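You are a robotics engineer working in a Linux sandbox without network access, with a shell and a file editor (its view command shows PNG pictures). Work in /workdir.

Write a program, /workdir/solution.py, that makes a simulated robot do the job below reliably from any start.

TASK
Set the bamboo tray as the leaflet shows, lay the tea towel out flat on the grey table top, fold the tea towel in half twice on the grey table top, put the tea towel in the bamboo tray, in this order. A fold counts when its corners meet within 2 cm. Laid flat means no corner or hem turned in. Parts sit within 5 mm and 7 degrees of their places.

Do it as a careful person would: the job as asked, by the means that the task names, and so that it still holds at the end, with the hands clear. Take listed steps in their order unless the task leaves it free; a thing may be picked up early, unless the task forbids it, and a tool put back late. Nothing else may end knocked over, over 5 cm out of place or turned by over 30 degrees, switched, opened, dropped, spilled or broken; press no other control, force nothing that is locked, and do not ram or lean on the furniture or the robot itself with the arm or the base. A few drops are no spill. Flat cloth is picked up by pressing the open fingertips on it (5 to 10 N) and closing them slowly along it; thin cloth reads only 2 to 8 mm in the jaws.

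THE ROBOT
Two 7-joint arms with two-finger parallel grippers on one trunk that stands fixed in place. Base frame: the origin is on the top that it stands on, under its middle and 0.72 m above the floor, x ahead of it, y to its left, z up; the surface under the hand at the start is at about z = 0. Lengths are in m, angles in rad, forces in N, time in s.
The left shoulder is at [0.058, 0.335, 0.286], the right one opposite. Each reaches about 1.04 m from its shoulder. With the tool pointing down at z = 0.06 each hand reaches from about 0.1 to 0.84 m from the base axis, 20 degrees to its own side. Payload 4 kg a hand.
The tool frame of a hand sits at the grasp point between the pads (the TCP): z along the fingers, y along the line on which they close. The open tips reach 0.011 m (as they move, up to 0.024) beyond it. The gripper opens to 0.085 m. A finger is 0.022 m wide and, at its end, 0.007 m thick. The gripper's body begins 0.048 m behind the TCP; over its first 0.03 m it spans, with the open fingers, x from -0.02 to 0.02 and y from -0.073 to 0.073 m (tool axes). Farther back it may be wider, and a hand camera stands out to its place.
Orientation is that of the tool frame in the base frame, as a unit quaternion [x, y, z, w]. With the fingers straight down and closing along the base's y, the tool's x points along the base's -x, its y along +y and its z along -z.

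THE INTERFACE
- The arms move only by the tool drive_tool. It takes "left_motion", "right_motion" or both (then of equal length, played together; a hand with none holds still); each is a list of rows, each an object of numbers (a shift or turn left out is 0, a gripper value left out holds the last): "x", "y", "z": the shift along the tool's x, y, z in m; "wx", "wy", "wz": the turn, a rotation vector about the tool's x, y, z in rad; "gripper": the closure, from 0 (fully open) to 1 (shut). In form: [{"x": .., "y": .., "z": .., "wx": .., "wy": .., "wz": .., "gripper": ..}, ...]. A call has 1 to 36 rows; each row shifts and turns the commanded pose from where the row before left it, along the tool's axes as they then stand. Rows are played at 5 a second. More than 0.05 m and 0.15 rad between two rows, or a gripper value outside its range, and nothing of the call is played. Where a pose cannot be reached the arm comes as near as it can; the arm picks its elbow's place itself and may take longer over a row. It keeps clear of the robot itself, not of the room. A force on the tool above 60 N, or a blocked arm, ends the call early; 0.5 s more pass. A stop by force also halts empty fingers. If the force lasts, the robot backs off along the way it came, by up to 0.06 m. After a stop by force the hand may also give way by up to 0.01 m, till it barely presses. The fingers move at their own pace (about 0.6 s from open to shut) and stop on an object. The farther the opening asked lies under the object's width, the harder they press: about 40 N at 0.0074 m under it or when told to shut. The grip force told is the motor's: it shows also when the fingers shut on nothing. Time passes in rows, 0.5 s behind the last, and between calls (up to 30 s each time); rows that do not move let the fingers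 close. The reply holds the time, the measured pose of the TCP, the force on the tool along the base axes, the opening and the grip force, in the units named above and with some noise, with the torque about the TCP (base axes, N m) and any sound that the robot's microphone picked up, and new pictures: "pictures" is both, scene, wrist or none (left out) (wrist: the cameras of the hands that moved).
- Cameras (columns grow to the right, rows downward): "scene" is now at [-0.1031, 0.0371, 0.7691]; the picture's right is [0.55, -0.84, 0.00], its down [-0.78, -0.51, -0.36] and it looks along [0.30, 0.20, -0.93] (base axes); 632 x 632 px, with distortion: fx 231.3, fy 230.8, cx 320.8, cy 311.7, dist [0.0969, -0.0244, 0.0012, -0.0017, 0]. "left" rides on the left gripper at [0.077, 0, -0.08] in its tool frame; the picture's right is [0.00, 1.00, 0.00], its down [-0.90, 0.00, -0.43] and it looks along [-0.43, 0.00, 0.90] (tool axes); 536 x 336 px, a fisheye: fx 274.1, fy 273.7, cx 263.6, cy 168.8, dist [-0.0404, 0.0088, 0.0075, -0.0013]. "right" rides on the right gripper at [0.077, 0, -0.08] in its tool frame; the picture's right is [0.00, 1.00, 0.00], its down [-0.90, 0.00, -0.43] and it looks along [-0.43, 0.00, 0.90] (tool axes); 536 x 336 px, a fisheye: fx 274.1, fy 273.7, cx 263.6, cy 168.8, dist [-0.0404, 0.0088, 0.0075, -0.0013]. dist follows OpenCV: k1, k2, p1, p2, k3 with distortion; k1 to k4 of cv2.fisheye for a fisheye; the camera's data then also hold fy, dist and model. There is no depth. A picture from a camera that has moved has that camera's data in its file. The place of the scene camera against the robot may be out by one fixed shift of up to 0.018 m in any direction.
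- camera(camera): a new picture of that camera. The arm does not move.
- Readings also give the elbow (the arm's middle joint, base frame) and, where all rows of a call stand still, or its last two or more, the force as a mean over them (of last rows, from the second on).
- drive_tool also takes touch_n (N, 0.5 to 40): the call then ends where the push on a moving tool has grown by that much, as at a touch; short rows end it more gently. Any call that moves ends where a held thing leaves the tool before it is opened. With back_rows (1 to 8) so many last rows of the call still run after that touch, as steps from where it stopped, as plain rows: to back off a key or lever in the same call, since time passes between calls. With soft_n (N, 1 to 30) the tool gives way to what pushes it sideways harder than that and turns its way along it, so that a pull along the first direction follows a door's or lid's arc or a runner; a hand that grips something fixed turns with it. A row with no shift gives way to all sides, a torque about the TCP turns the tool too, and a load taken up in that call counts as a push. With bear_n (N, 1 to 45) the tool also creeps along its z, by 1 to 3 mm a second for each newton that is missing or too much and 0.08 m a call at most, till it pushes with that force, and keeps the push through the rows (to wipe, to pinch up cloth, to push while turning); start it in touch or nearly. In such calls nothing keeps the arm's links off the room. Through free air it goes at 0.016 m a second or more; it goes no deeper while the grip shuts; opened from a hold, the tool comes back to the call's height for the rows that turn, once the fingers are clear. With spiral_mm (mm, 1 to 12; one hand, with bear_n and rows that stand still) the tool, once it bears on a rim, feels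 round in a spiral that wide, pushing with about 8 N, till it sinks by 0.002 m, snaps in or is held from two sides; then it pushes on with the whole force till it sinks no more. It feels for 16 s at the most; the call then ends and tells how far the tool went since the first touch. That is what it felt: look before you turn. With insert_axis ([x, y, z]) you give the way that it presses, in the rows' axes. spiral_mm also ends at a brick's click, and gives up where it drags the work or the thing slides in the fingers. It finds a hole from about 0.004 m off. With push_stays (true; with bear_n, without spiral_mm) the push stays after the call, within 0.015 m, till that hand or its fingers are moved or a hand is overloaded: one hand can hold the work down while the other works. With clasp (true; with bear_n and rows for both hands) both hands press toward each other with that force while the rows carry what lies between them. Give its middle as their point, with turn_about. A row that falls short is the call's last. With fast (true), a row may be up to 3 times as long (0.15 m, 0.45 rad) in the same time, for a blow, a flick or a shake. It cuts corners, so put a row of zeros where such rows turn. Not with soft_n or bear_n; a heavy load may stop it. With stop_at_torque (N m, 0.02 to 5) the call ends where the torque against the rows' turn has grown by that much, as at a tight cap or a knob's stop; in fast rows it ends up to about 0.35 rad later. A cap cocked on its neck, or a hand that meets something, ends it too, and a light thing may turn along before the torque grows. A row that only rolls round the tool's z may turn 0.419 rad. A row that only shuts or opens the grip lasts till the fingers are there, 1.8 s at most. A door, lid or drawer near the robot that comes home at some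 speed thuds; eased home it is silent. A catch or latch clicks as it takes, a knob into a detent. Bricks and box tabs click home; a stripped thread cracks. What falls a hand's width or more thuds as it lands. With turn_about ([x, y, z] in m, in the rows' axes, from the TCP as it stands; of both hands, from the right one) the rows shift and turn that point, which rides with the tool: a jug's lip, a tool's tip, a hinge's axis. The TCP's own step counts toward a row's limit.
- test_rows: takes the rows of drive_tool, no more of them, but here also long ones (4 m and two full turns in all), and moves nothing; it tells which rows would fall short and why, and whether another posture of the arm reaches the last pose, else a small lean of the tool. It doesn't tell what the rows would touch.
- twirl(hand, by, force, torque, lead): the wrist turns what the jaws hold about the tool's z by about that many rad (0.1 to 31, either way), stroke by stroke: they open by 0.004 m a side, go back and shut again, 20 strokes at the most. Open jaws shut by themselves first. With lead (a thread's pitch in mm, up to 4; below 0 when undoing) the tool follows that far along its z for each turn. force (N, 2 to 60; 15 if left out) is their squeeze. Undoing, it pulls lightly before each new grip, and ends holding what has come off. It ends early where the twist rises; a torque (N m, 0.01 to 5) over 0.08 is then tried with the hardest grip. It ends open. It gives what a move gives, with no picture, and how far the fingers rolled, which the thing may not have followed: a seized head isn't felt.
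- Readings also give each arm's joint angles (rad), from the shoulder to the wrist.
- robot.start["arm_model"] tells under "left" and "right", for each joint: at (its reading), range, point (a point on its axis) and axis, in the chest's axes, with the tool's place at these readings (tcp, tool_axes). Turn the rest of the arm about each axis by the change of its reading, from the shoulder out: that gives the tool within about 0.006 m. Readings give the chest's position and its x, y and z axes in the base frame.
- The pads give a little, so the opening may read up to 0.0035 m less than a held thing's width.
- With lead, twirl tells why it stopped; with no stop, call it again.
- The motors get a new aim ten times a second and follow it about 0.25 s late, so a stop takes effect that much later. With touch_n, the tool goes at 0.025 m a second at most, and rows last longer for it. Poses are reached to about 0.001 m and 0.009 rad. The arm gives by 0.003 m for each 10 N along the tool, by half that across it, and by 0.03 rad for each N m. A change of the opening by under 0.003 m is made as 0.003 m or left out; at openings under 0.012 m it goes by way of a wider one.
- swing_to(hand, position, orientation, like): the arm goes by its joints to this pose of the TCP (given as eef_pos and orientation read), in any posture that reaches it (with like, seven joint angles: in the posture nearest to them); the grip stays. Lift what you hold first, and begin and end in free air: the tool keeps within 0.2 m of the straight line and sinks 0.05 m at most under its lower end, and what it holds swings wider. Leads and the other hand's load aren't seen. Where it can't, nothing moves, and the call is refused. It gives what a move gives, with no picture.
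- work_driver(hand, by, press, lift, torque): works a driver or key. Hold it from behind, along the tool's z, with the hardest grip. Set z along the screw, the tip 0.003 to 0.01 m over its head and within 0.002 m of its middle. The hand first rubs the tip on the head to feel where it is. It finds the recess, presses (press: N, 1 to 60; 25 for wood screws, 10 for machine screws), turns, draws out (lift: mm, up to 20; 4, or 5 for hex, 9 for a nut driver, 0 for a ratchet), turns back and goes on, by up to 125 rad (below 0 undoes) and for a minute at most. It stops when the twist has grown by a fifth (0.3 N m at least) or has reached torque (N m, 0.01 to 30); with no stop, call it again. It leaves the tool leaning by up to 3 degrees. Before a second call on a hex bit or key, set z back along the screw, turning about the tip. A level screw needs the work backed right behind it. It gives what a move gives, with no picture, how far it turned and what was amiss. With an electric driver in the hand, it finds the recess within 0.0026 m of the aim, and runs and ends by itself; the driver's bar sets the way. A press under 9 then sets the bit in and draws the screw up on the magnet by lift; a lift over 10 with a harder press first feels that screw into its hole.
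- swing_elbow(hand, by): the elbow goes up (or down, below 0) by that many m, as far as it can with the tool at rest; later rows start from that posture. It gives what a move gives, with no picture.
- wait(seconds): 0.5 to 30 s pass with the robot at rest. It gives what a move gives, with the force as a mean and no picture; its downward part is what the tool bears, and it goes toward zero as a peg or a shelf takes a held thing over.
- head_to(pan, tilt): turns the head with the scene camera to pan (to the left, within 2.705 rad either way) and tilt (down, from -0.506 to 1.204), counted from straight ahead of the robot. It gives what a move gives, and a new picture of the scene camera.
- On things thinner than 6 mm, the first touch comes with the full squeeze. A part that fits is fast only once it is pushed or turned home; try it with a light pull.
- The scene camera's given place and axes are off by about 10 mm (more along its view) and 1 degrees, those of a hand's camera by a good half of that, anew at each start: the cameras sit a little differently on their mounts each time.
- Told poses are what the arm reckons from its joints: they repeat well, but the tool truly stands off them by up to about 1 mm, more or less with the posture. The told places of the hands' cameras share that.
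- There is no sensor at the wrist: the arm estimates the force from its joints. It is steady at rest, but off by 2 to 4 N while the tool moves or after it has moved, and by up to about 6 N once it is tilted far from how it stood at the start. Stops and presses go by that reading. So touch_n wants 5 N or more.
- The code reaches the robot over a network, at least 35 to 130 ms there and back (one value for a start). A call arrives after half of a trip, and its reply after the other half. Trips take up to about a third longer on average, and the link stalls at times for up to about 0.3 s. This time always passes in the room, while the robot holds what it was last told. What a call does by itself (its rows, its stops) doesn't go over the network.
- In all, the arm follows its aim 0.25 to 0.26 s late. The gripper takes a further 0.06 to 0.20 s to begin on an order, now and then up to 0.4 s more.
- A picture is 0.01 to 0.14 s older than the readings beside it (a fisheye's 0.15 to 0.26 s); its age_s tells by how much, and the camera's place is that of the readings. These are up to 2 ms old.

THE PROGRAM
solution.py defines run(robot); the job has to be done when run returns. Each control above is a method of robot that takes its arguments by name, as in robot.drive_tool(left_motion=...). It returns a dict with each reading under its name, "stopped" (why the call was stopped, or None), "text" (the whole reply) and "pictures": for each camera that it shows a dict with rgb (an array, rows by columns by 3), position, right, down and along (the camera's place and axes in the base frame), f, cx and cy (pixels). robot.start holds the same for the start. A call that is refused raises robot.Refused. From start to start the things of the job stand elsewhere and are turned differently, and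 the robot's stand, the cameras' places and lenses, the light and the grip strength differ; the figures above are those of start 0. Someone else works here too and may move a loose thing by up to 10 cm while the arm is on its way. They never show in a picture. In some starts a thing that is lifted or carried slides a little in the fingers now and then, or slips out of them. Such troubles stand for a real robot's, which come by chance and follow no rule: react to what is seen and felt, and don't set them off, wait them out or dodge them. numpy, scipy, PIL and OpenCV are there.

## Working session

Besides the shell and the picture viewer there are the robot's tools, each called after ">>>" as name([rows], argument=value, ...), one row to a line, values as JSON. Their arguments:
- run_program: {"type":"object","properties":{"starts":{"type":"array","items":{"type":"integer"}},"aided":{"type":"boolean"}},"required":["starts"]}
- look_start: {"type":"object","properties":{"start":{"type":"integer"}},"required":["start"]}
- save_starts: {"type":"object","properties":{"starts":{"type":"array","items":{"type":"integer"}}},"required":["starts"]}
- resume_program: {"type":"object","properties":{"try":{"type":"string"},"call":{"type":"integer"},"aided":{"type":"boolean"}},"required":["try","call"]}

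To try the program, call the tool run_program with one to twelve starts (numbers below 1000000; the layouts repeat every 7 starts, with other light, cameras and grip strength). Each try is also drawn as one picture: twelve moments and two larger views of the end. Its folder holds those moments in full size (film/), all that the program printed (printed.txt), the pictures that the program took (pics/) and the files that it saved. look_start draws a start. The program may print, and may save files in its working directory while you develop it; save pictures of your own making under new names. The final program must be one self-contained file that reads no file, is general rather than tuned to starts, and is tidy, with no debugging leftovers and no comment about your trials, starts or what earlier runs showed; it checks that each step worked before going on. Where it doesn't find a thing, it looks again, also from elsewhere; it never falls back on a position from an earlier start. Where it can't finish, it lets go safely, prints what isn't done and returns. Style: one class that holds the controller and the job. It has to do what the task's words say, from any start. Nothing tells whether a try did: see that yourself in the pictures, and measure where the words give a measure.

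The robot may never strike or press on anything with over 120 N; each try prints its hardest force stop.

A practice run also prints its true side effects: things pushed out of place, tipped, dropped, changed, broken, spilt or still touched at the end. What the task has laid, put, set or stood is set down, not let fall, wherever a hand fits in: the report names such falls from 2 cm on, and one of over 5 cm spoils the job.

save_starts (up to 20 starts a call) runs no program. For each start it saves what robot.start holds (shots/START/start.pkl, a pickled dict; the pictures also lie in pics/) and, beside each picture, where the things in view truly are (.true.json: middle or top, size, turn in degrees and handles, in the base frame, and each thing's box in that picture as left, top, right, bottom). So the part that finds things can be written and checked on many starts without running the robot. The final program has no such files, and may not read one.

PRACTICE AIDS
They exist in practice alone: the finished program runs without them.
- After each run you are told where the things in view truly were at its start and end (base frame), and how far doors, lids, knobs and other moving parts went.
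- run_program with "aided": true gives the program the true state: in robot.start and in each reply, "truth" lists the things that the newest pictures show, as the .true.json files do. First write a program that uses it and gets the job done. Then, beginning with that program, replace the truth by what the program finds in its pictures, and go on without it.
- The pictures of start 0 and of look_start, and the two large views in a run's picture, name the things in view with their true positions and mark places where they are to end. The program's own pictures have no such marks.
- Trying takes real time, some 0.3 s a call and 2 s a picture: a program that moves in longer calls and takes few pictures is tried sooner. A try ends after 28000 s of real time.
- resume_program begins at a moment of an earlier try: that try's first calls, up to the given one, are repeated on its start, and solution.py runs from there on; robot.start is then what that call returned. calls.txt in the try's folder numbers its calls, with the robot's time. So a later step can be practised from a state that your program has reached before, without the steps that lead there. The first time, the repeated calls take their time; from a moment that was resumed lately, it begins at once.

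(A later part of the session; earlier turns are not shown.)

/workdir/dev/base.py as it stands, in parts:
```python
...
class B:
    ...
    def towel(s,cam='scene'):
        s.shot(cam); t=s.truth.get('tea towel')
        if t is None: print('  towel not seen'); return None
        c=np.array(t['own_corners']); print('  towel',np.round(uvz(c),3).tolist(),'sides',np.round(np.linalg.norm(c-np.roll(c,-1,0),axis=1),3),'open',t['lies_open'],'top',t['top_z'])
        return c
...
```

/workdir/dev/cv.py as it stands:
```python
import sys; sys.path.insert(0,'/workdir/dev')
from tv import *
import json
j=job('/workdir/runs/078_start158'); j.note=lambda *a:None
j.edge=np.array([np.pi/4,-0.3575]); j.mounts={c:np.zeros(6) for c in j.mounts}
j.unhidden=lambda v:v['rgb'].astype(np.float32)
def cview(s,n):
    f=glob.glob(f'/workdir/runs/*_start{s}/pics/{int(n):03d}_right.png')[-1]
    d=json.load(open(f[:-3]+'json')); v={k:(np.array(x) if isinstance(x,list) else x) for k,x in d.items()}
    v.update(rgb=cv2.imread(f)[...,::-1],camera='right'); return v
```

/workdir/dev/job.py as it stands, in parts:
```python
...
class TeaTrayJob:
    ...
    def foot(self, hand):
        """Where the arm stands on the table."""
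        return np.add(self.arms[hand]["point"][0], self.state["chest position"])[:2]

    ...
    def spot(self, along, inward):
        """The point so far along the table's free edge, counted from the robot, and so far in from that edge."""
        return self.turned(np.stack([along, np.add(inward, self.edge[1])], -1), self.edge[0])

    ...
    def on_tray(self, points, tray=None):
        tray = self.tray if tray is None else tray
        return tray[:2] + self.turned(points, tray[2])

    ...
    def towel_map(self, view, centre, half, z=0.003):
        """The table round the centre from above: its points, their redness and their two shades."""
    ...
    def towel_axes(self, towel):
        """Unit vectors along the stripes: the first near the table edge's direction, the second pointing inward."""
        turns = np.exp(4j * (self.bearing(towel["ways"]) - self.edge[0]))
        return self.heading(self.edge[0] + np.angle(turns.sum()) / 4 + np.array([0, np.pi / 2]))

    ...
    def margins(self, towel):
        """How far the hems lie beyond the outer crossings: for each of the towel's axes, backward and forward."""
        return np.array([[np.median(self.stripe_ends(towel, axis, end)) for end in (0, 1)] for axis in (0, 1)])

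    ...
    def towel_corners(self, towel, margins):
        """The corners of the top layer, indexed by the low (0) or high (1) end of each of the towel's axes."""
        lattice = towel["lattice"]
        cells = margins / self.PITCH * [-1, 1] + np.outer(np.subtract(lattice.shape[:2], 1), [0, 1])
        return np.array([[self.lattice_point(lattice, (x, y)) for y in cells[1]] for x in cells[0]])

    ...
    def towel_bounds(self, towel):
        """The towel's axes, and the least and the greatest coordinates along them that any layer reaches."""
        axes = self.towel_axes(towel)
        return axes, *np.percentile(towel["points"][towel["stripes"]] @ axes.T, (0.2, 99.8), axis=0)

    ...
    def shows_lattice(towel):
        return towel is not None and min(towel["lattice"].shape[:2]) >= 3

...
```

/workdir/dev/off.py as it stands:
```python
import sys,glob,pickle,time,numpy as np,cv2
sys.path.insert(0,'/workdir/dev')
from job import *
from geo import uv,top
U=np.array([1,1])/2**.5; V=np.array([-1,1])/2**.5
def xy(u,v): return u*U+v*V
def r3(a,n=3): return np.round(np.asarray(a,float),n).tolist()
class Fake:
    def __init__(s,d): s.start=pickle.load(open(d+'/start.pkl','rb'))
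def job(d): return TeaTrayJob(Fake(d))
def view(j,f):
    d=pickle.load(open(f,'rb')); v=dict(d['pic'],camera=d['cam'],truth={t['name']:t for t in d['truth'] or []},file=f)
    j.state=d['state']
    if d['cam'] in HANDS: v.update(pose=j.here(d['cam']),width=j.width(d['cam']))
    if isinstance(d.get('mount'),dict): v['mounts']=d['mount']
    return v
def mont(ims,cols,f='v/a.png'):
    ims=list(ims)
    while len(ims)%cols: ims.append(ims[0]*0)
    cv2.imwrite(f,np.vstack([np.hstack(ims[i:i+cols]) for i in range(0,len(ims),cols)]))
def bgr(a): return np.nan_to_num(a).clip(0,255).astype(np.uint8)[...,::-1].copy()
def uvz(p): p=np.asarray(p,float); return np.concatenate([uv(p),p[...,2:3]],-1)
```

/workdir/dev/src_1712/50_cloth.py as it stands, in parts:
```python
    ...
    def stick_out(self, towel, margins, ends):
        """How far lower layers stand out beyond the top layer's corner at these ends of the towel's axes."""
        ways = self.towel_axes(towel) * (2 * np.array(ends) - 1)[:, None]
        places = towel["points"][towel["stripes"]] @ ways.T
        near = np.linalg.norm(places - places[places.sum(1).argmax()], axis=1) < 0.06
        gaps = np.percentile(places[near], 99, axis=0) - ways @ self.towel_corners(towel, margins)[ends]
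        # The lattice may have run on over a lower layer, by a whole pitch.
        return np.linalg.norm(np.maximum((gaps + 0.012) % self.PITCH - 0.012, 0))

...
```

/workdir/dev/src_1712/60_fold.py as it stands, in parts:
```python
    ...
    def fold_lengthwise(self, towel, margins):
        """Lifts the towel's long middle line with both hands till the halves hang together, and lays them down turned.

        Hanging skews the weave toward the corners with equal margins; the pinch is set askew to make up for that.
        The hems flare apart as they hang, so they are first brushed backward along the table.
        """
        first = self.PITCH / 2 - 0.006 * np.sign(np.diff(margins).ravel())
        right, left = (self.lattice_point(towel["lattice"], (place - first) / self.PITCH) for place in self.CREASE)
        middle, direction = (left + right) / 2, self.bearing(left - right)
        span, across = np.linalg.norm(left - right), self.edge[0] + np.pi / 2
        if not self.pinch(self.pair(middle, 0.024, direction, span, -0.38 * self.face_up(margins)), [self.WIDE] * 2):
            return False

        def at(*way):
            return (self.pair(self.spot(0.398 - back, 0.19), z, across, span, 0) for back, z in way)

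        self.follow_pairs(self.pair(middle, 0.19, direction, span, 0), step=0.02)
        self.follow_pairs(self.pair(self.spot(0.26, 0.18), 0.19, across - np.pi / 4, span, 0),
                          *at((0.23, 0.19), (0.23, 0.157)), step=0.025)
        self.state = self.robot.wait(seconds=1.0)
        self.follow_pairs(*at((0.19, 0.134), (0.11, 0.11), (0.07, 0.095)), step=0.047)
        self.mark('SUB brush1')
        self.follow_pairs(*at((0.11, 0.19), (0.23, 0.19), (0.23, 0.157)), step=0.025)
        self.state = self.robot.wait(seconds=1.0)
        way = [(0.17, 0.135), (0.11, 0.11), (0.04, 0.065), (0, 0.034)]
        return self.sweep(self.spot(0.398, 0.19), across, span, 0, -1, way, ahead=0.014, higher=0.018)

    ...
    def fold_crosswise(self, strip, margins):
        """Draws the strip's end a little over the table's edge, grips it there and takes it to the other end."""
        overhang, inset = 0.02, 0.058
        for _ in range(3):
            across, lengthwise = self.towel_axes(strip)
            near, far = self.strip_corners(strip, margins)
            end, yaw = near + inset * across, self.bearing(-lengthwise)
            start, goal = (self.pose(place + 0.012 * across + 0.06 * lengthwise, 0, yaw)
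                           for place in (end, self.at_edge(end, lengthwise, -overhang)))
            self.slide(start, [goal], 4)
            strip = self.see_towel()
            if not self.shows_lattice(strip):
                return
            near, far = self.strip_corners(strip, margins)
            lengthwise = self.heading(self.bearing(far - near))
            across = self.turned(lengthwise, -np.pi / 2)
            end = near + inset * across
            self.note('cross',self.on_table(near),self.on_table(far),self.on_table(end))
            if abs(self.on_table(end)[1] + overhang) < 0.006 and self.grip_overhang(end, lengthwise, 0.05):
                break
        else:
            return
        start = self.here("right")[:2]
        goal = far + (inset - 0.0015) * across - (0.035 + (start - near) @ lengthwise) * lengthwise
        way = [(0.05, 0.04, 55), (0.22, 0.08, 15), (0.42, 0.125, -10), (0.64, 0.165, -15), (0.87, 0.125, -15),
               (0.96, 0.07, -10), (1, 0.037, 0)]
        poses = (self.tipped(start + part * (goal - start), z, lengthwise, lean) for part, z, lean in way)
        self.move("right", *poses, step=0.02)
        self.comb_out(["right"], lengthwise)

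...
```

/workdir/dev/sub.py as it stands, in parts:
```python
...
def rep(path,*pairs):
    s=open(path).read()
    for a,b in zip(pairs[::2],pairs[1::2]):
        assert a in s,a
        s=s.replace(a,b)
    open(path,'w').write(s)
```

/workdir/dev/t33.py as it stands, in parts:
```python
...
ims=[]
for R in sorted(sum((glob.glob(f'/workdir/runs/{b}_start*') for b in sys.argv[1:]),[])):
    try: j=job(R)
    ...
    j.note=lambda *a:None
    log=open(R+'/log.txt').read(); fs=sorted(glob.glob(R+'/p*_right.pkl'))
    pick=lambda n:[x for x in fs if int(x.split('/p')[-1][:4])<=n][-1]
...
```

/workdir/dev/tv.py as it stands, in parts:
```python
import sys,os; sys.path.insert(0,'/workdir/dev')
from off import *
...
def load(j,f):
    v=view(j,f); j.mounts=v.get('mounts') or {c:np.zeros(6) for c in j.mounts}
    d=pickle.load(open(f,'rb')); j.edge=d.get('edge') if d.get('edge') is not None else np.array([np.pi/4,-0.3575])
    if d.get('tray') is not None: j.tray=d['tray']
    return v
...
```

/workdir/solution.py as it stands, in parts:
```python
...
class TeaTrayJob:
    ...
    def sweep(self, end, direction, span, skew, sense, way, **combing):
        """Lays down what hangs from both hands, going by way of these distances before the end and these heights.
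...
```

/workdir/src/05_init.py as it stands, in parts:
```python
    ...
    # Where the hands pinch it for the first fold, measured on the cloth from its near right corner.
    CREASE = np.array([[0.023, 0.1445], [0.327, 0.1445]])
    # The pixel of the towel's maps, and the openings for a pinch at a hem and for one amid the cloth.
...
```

View /workdir/v/a.png

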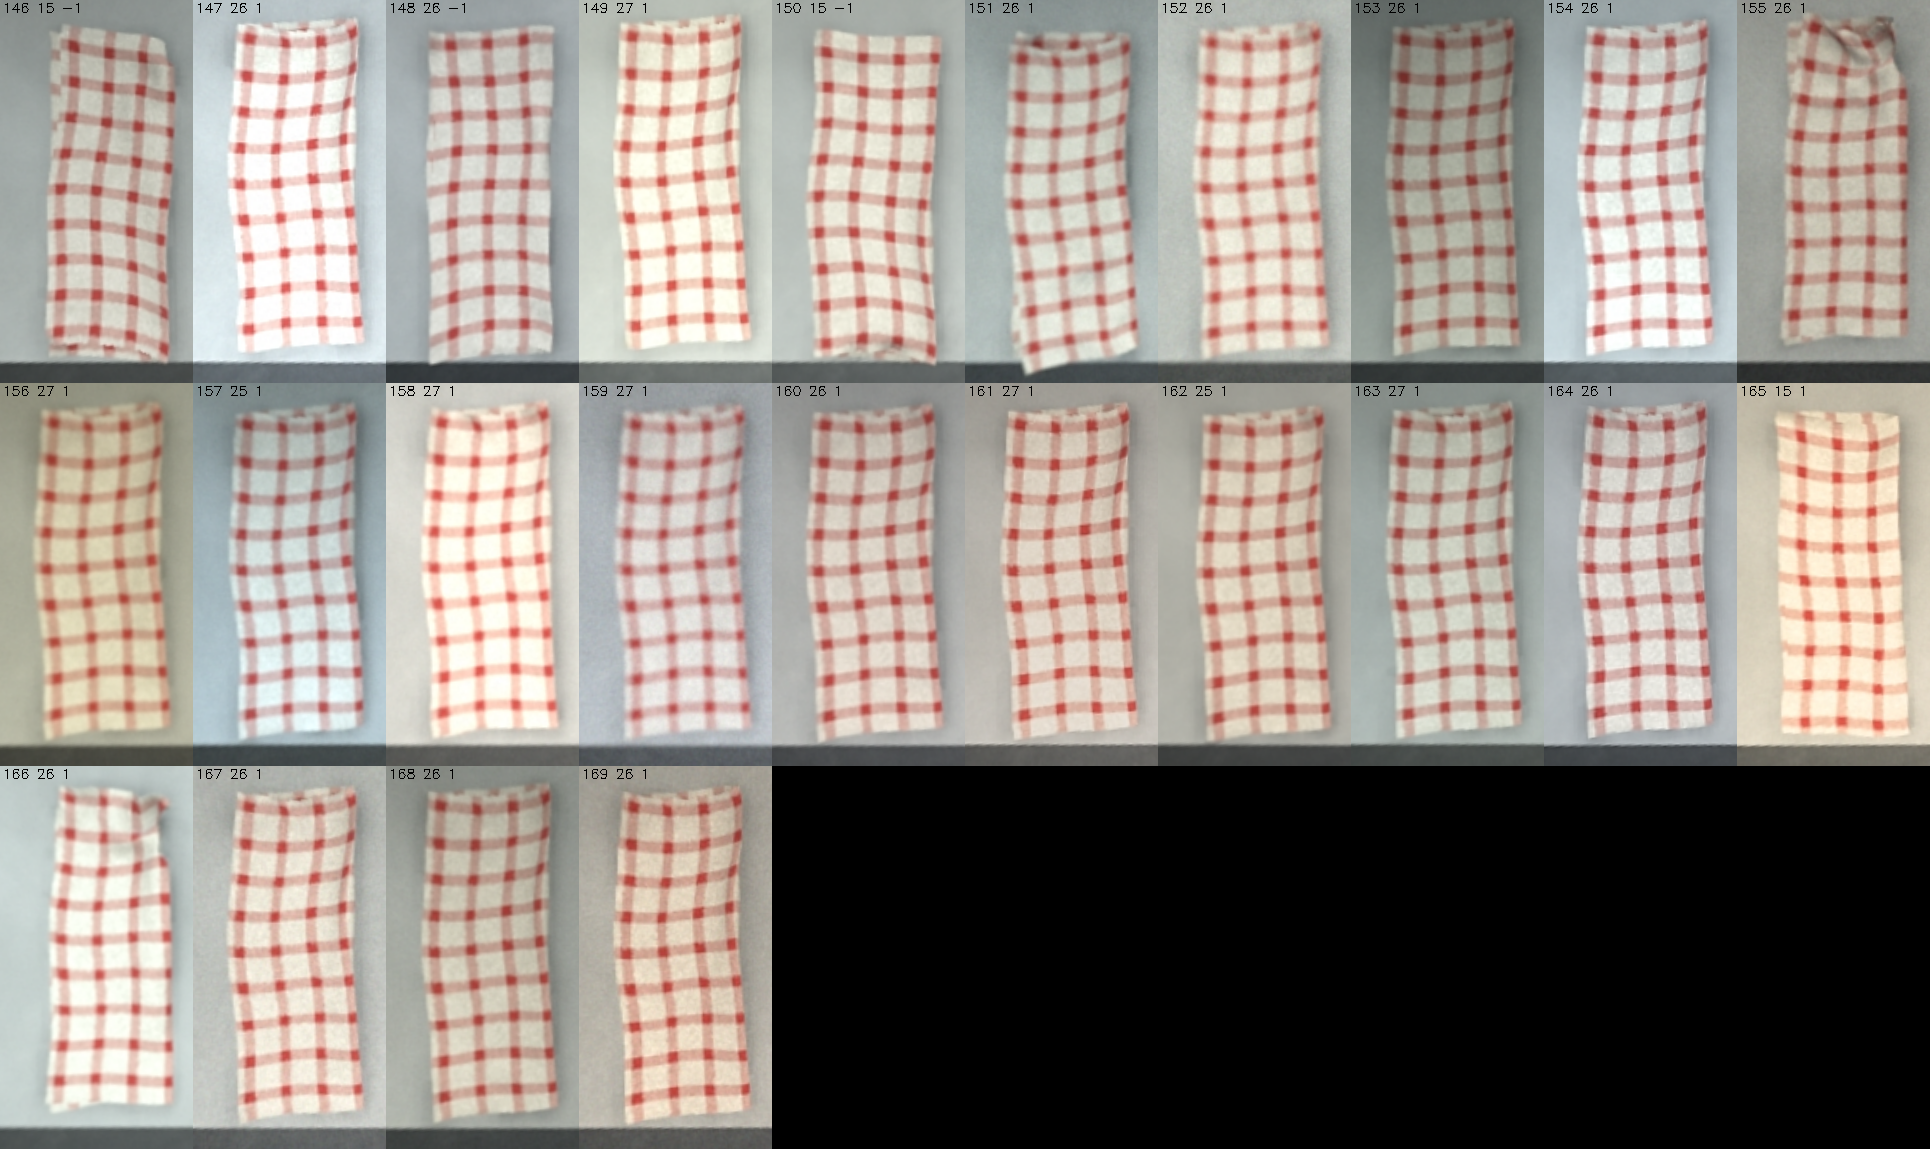

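```bash
cd /workdir; cat > dev/t34.py <<'E'
from cv import *
for a in sys.argv[1:]:
    s,n,k=a.split(':'); v=cview(s,n); t=j.towel_map(v,j.spot(0.3,0.2),0.34)
    ax,lo,hi=j.towel_bounds(t); size=j.PITCH*np.array([3.5,9 if k=='S' else 4.5])
    L=t['lattice']; p=np.nanmean(np.linalg.norm(np.diff(L,axis=0),axis=-1))
    pts=t['points'][t['stripes']]@ax.T
    w=[np.ptp(np.percentile(pts[(pts[:,1]>y)&(pts[:,1]<y+0.06),0],(0.5,99.5))) for y in np.linspace(lo[1],hi[1]-0.06,6 if k=='S' else 3)]
    print(a,np.round((hi-lo-size)*1e3),L.shape[:2],int(np.isnan(L[...,0]).sum()),round(p*1e3,1),np.round(np.array(w)*1e3-140))
E
cd dev; python3 t34.py 170:326:S 171:386:S 171:556:S 172:328:S 173:328:S 174:349:S 174:562:S 175:332:S 176:329:S 177:449:S 177:664:S 178:346:S 179:360:S 180:437:S 181:329:S 170:354:P 171:584:P 172:357:P 173:357:P 174:377:P 174:590:P 175:360:P 176:357:P 177:477:P 177:692:P 178:375:P 179:388:P 180:466:P 181:358:P; cd ..; grep -h "X folded" runs/07[078]_*/log.txt | grep -E "\[4.0, 9|\[3.0, 9|9\.0\]$" | awk '{print $4,$5,$6}' | tr '\n' ';'
```

```text
170:326:S [ 7. -4.] (4, 9) 0 39.3 [ 1. -4. -1. -1. -3. -1.]
171:386:S [14. -4.] (4, 9) 0 37.5 [-2. -7. -7. -8. -7. -5.]
171:556:S [11. -8.] (4, 9) 3 38.2 [ 1.  3.  5.  2. -8. -7.]
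172:328:S [ 5. -6.] (4, 9) 0 38.9 [-0. -4. -2. -4. -8. -4.]
173:328:S [  1. -11.] (4, 9) 0 38.1 [ -4.  -7.  -6.  -7. -10.  -7.]
174:349:S [ 4. -7.] (4, 9) 0 37.1 [-17. -12.  -8.  -4.  -9.  -6.]
174:562:S [ 5. -8.] (4, 9) 1 37.8 [-12. -10.  -6.  -4.  -8.  -5.]
175:332:S [ 6. -4.] (4, 9) 0 39.0 [-1. -3. -2. -2. -8. -3.]
176:329:S [ -0. -15.] (4, 9) 0 37.7 [-6. -8. -6. -2. -8. -7.]
177:449:S [ 9. -8.] (4, 9) 1 38.4 [-9. -8. -5. -5. -8. -4.]
177:664:S [ 2. -8.] (3, 9) 0 39.0 [ -7. -13.  -8.  -7.  -7.  -7.]
178:346:S [ 8. -3.] (4, 9) 0 38.8 [-2. -6. -4. -2. -6. -3.]
179:360:S [ 8. -4.] (4, 9) 1 38.4 [-11.  -8.  -5.  -3.  -8.  -2.]
180:437:S [ -0. -11.] (3, 9) 0 38.6 [ -8. -12. -14.  -8. -14.  -8.]
181:329:S [  4. -11.] (4, 9) 0 38.5 [-2. -6. -5. -3. -7. -3.]
170:354:P [2. 4.] (3, 4) 0 38.8 [-2. -0. -5.]
171:584:P [11.  7.] (3, 5) 1 35.5 [12.  2. -6.]
172:357:P [ 1. -1.] (3, 4) 0 38.0 [ -2. -12.  -6.]
173:357:P [-3. -8.] (3, 4) 0 37.1 [ -7.  -6. -13.]
174:377:P [-5.  2.] (3, 4) 2 37.7 [ -7. -19. -12.]
174:590:P [-4. -4.] (3, 4) 3 37.4 [-14.  -9. -11.]
175:360:P [ 1. -0.] (3, 4) 0 38.3 [  1.  -3. -11.]
176:357:P [2. 5.] (3, 4) 1 37.7 [ -2.  -3. -13.]
177:477:P [5. 2.] (3, 4) 0 38.0 [ -4. -10.  -1.]
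177:692:P [0. 5.] (4, 4) 0 39.3 [-2. -4. -5.]
178:375:P [3. 1.] (3, 4) 0 37.5 [ -8. -16.  -7.]
179:388:P [ 5. -1.] (3, 4) 0 38.0 [ -3. -10.   2.]
180:466:P [-3. -4.] (4, 4) 1 37.8 [ -5. -10.  -6.]
181:358:P [-4. -2.] (3, 4) 0 37.6 [ -6. -12.  -9.]
[18.0, 3.0] 9.0;[0.0, -11.0] 12.0;[6.0, -4.0] 4.0;[5.0, -4.0] 4.0;[4.0, -9.0] 1.0;[5.0, -6.0] 3.0;[6.0, -7.0] 5.0;[7.0, -4.0] 2.0;[4.0, -12.0] 8.0;[17.0, -6.0] 7.0;[6.0, -7.0] 5.0;[1.0, -5.0] 0.0;[5.0, -6.0] 2.0;[6.0, -6.0] 1.0;[10.0, 1.0] 8.0;[4.0, -6.0] 3.0;[5.0, -5.0] 3.0;[8.0, -8.0] 4.0;[-3.0, -12.0] 16.0;[5.0, -7.0] 2.0;[3.0, -7.0] 2.0;[5.0, -7.0] 3.0;[6.0, -7.0] 3.0;[6.0, -7.0] 2.0;[5.0, -5.0] 3.0;[5.0, -6.0] 3.0;[4.0, -8.0] 4.0;[5.0, -6.0] 5.0;[1.0, -9.0] 0.0;[-3.0, -18.0] 0.0;[6.0, -7.0] 4.0;[6.0, -6.0] 4.0;[6.0, -5.0] 3.0;
```

```bash
cd /workdir; cat > dev/t35.py <<'E'
import sys; sys.path.insert(0,'/workdir/dev')
from tv import *
import re, cv as C
def raw(j,towel,margins,ends):
    ways = j.towel_axes(towel) * (2 * np.array(ends) - 1)[:, None]
    places = towel["points"][towel["stripes"]] @ ways.T
    near = np.linalg.norm(places - places[places.sum(1).argmax()], axis=1) < 0.06
    return np.round(1e3*(np.percentile(places[near], 99, axis=0) - ways @ j.towel_corners(towel, np.array(margins))[ends]))
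for s,f,a,b,c in [(171,534,556,584,615),(174,539,562,590,621),(174,325,349,377,0),(177,427,449,477,0),(177,641,664,692,723),(178,323,346,375,406),(179,336,360,388,420),(180,414,437,466,497),(172,305,328,357,389),(176,306,329,357,389),(170,303,326,354,386),(173,306,328,357,389),(175,309,332,360,392),(181,306,329,358,390)]:
    j=C.j; mp=lambda n:j.towel_map(C.cview(s,n),j.spot(0.3,0.2),0.34)
    (near,far),(back,front)=j.margins(mp(f)); mg=np.array([[front,back],[near,far]]); back,near=mg[0,1],mg[1,0]
    t=mp(a); o=[raw(j,t,mg,(0,0)),raw(j,t,mg,(0,1)),np.argwhere(np.isnan(t['lattice'][...,0])).tolist(),raw(j,mp(b),[[back],[near]],(0,1))]
    if c:
        v=C.cview(s,c); m=(v['position']+v['along']*(-v['position'][2]/v['along'][2]))[:2]; o.append(raw(j,j.towel_map(v,m,0.24,0.012),[[near],[back]],(0,0)))
    print(s,*o)
for R in sorted(sum((glob.glob(f'/workdir/runs/{b}_start*') for b in sys.argv[1:]),[])):
    j=job(R); j.note=lambda *a:None
    log=open(R+'/log.txt').read(); fs=sorted(glob.glob(R+'/p*_right.pkl'))
    pick=lambda n:[x for x in fs if int(x.split('/p')[-1][:4])<=int(n)][-1]
    o=[]
    for m in re.finditer(r'REP (FLAT|FOLD1|FOLD2|STOWED) (\d+) (.*?) z',log):
        v=load(j,pick(m.group(2))); k=m.group(1)
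        t=j.towel_map(v,j.spot(0.3,0.2),0.34) if k!='STOWED' else j.towel_map(v,j.on_tray(j.RECESS),0.24,0.012)
        worst=max([int(x) for x in re.findall(r'\|(\d+)',m.group(3))] or [0])
        if t is None or not j.shows_lattice(t): continue
        if k=='FLAT': (near,far),(back,front)=j.margins(t); mg=np.array([[front,back],[near,far]]); back,near=mg[0,1],mg[1,0]
        elif k=='FOLD1': o.append(('1',worst,raw(j,t,mg,(0,0)).tolist(),raw(j,t,mg,(0,1)).tolist(),np.argwhere(np.isnan(t['lattice'][...,0])).tolist()))
        elif k=='FOLD2': o.append(('2',worst,raw(j,t,[[back],[near]],(0,1)).tolist()))
        else: o.append(('S',worst,raw(j,t,[[near],[back]],(0,0)).tolist()))
    print(R[-3:],str(o).replace('.0','').replace("'",'').replace(', ',' '))
E
cd dev; timeout 280 python3 t35.py 077 078
```

```text
171 [2. 0.] [-4. -5.] [[3, 0], [3, 1], [3, 2]] [44. -8.] [-6. 36.]
174 [-4.  2.] [ 3. -4.] [[3, 0]] [ 3. 12.] [15. -3.]
174 [-3. -2.] [2. 4.] [] [-4. 18.]
177 [-3. -6.] [1. 4.] [[3, 0]] [-4. 18.]
177 [-2. -5.] [-2. -2.] [] [-3.  6.] [10. -5.]
178 [-2. -2.] [ 1. -1.] [] [-4.  9.] [ 8. -4.]
179 [-2. -5.] [ 4. -4.] [[3, 0]] [-3.  3.] [-31.  -7.]
180 [-3.  2.] [-4. -4.] [] [ 2. -0.] [ 5. -3.]
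172 [-3. -3.] [ 1. -5.] [] [-2. -1.] [ 9. -6.]
176 [-3. -5.] [ 2. -4.] [] [16. -4.] [-4. 11.]
170 [-3. -5.] [ 3. -4.] [] [ 4. -6.] [-0. -5.]
173 [-2. -2.] [ 4. -0.] [] [-3.  0.] [ 9. -4.]
175 [-3. -4.] [ 3. -5.] [] [-4. -5.] [ 3. -5.]
181 [-2. -4.] [ 3. -4.] [] [-3.  2.] [ 8. -5.]
146 [(1 17 [1 8] [7 -6] [[3 8]])]
147 [(1 8 [-3 -5] [4 -5] []) (2 18 [3 1]) (S 15 [3 -4])]
148 [(1 11 [-1 -2] [-2 -3] []) (2 11 [1 2]) (S 12 [4 -4])]
149 [(1 10 [-4 -3] [2 -4] []) (2 9 [1 -6]) (S 12 [-3 -3])]
150 [(1 7 [1 -4] [-2 -2] []) (2 21 [-28 -3]) (S 27 [7 1])]
151 [(1 24 [6 -1] [2 8] [])]
152 [(1 11 [-3 -4] [1 -2] []) (2 13 [-1 1]) (S 18 [9 -5])]
153 [(1 13 [-4 -4] [2 -3] []) (2 11 [5 -1]) (S 9 [2 -0])]
154 [(1 9 [-2 -4] [4 -4] []) (2 10 [-2 -2]) (S 13 [5 -5])]
155 [(1 22 [-1 -6] [16 -4] [[1 8] [2 7] [2 8] [3 7] [3 8]])]
156 [(1 10 [-2 -5] [3 -4] []) (2 8 [-3 -4]) (S 14 [4 -6])]
157 [(1 10 [-2 -1] [3 -4] []) (2 12 [-4 -3]) (S 14 [4 -5])]
158 [(1 14 [-2 -5] [4 -4] []) (2 12 [6 -5]) (S 9 [-1 1])]
159 [(1 11 [-3 -6] [3 -4] []) (2 7 [-2 -8]) (S 11 [-2 -5])]
160 [(1 9 [-2 -3] [2 -3] []) (2 8 [-1 -2]) (S 10 [5 -4])]
161 [(1 9 [-2 -4] [3 -2] []) (2 9 [-0 -4]) (S 10 [-3 -6])]
162 [(1 9 [-2 -2] [2 -3] []) (2 13 [-3 0]) (S 12 [2 -4])]
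163 [(1 9 [-2 -4] [4 -3] []) (2 11 [-4 -1]) (S 17 [7 -5])]
164 [(1 14 [-3 -3] [5 -4] []) (2 12 [-4 -2]) (S 15 [3 -4])]
165 [(1 6 [-2 -4] [-2 -4] []) (2 13 [-0 3]) (S 14 [4 -2])]
166 [(1 16 [-3 -0] [0 -4] [[2 7] [3 7] [3 8]])]
167 [(1 11 [-1 -4] [5 -5] []) (2 8 [1 7]) (S 13 [5 -5])]
168 [(1 12 [-2 -4] [4 -3] []) (2 15 [-4 0]) (S 19 [7 -6])]
169 [(1 14 [-3 -1] [3 -4] []) (2 5 [-3 0]) (S 9 [4 -4])]
```

```bash
cd /workdir; cat > /tmp/e.py <<'E'
import sys; sys.path.insert(0,'/workdir/dev')
from sub import rep
rep('src/05_init.py','[[0.023, 0.1445], [0.327, 0.1445]]','[[0.028, 0.145], [0.329, 0.1465]]')
rep('src/60_fold.py','self.spot(0.398 - back, 0.19)','self.spot(0.398 - back, 0.194)','self.sweep(self.spot(0.398, 0.19)','self.sweep(self.spot(0.398, 0.194)',
    'goal = far + (inset - 0.0015) * across - (0.035 + (start - near) @ lengthwise) * lengthwise',
    'goal = far + (inset + 0.001) * across - (0.0305 + (start - near) @ lengthwise) * lengthwise')
rep('src/50_cloth.py','np.maximum((gaps + 0.012) % self.PITCH - 0.012, 0)','np.maximum(gaps + self.PITCH * (gaps < -0.012), 0)')
E
python3 /tmp/e.py; ./mk.sh; diff dev/final_1712.py solution.py; python3 -c "import solution"; wc -l solution.py
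```

```text
48c48
<     CREASE = np.array([[0.023, 0.1445], [0.327, 0.1445]])
---
>     CREASE = np.array([[0.028, 0.145], [0.329, 0.1465]])
982c982
<         return np.linalg.norm(np.maximum((gaps + 0.012) % self.PITCH - 0.012, 0))
---
>         return np.linalg.norm(np.maximum(gaps + self.PITCH * (gaps < -0.012), 0))
1325c1325
<             return (self.pair(self.spot(0.398 - back, 0.19), z, across, span, 0) for back, z in way)
---
>             return (self.pair(self.spot(0.398 - back, 0.194), z, across, span, 0) for back, z in way)
1335c1335
<         return self.sweep(self.spot(0.398, 0.19), across, span, 0, -1, way, ahead=0.014, higher=0.018)
---
>         return self.sweep(self.spot(0.398, 0.194), across, span, 0, -1, way, ahead=0.014, higher=0.018)
1404c1404
<         goal = far + (inset - 0.0015) * across - (0.035 + (start - near) @ lengthwise) * lengthwise
---
>         goal = far + (inset + 0.001) * across - (0.0305 + (start - near) @ lengthwise) * lengthwise
1575 solution.py
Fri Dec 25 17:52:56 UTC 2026
```

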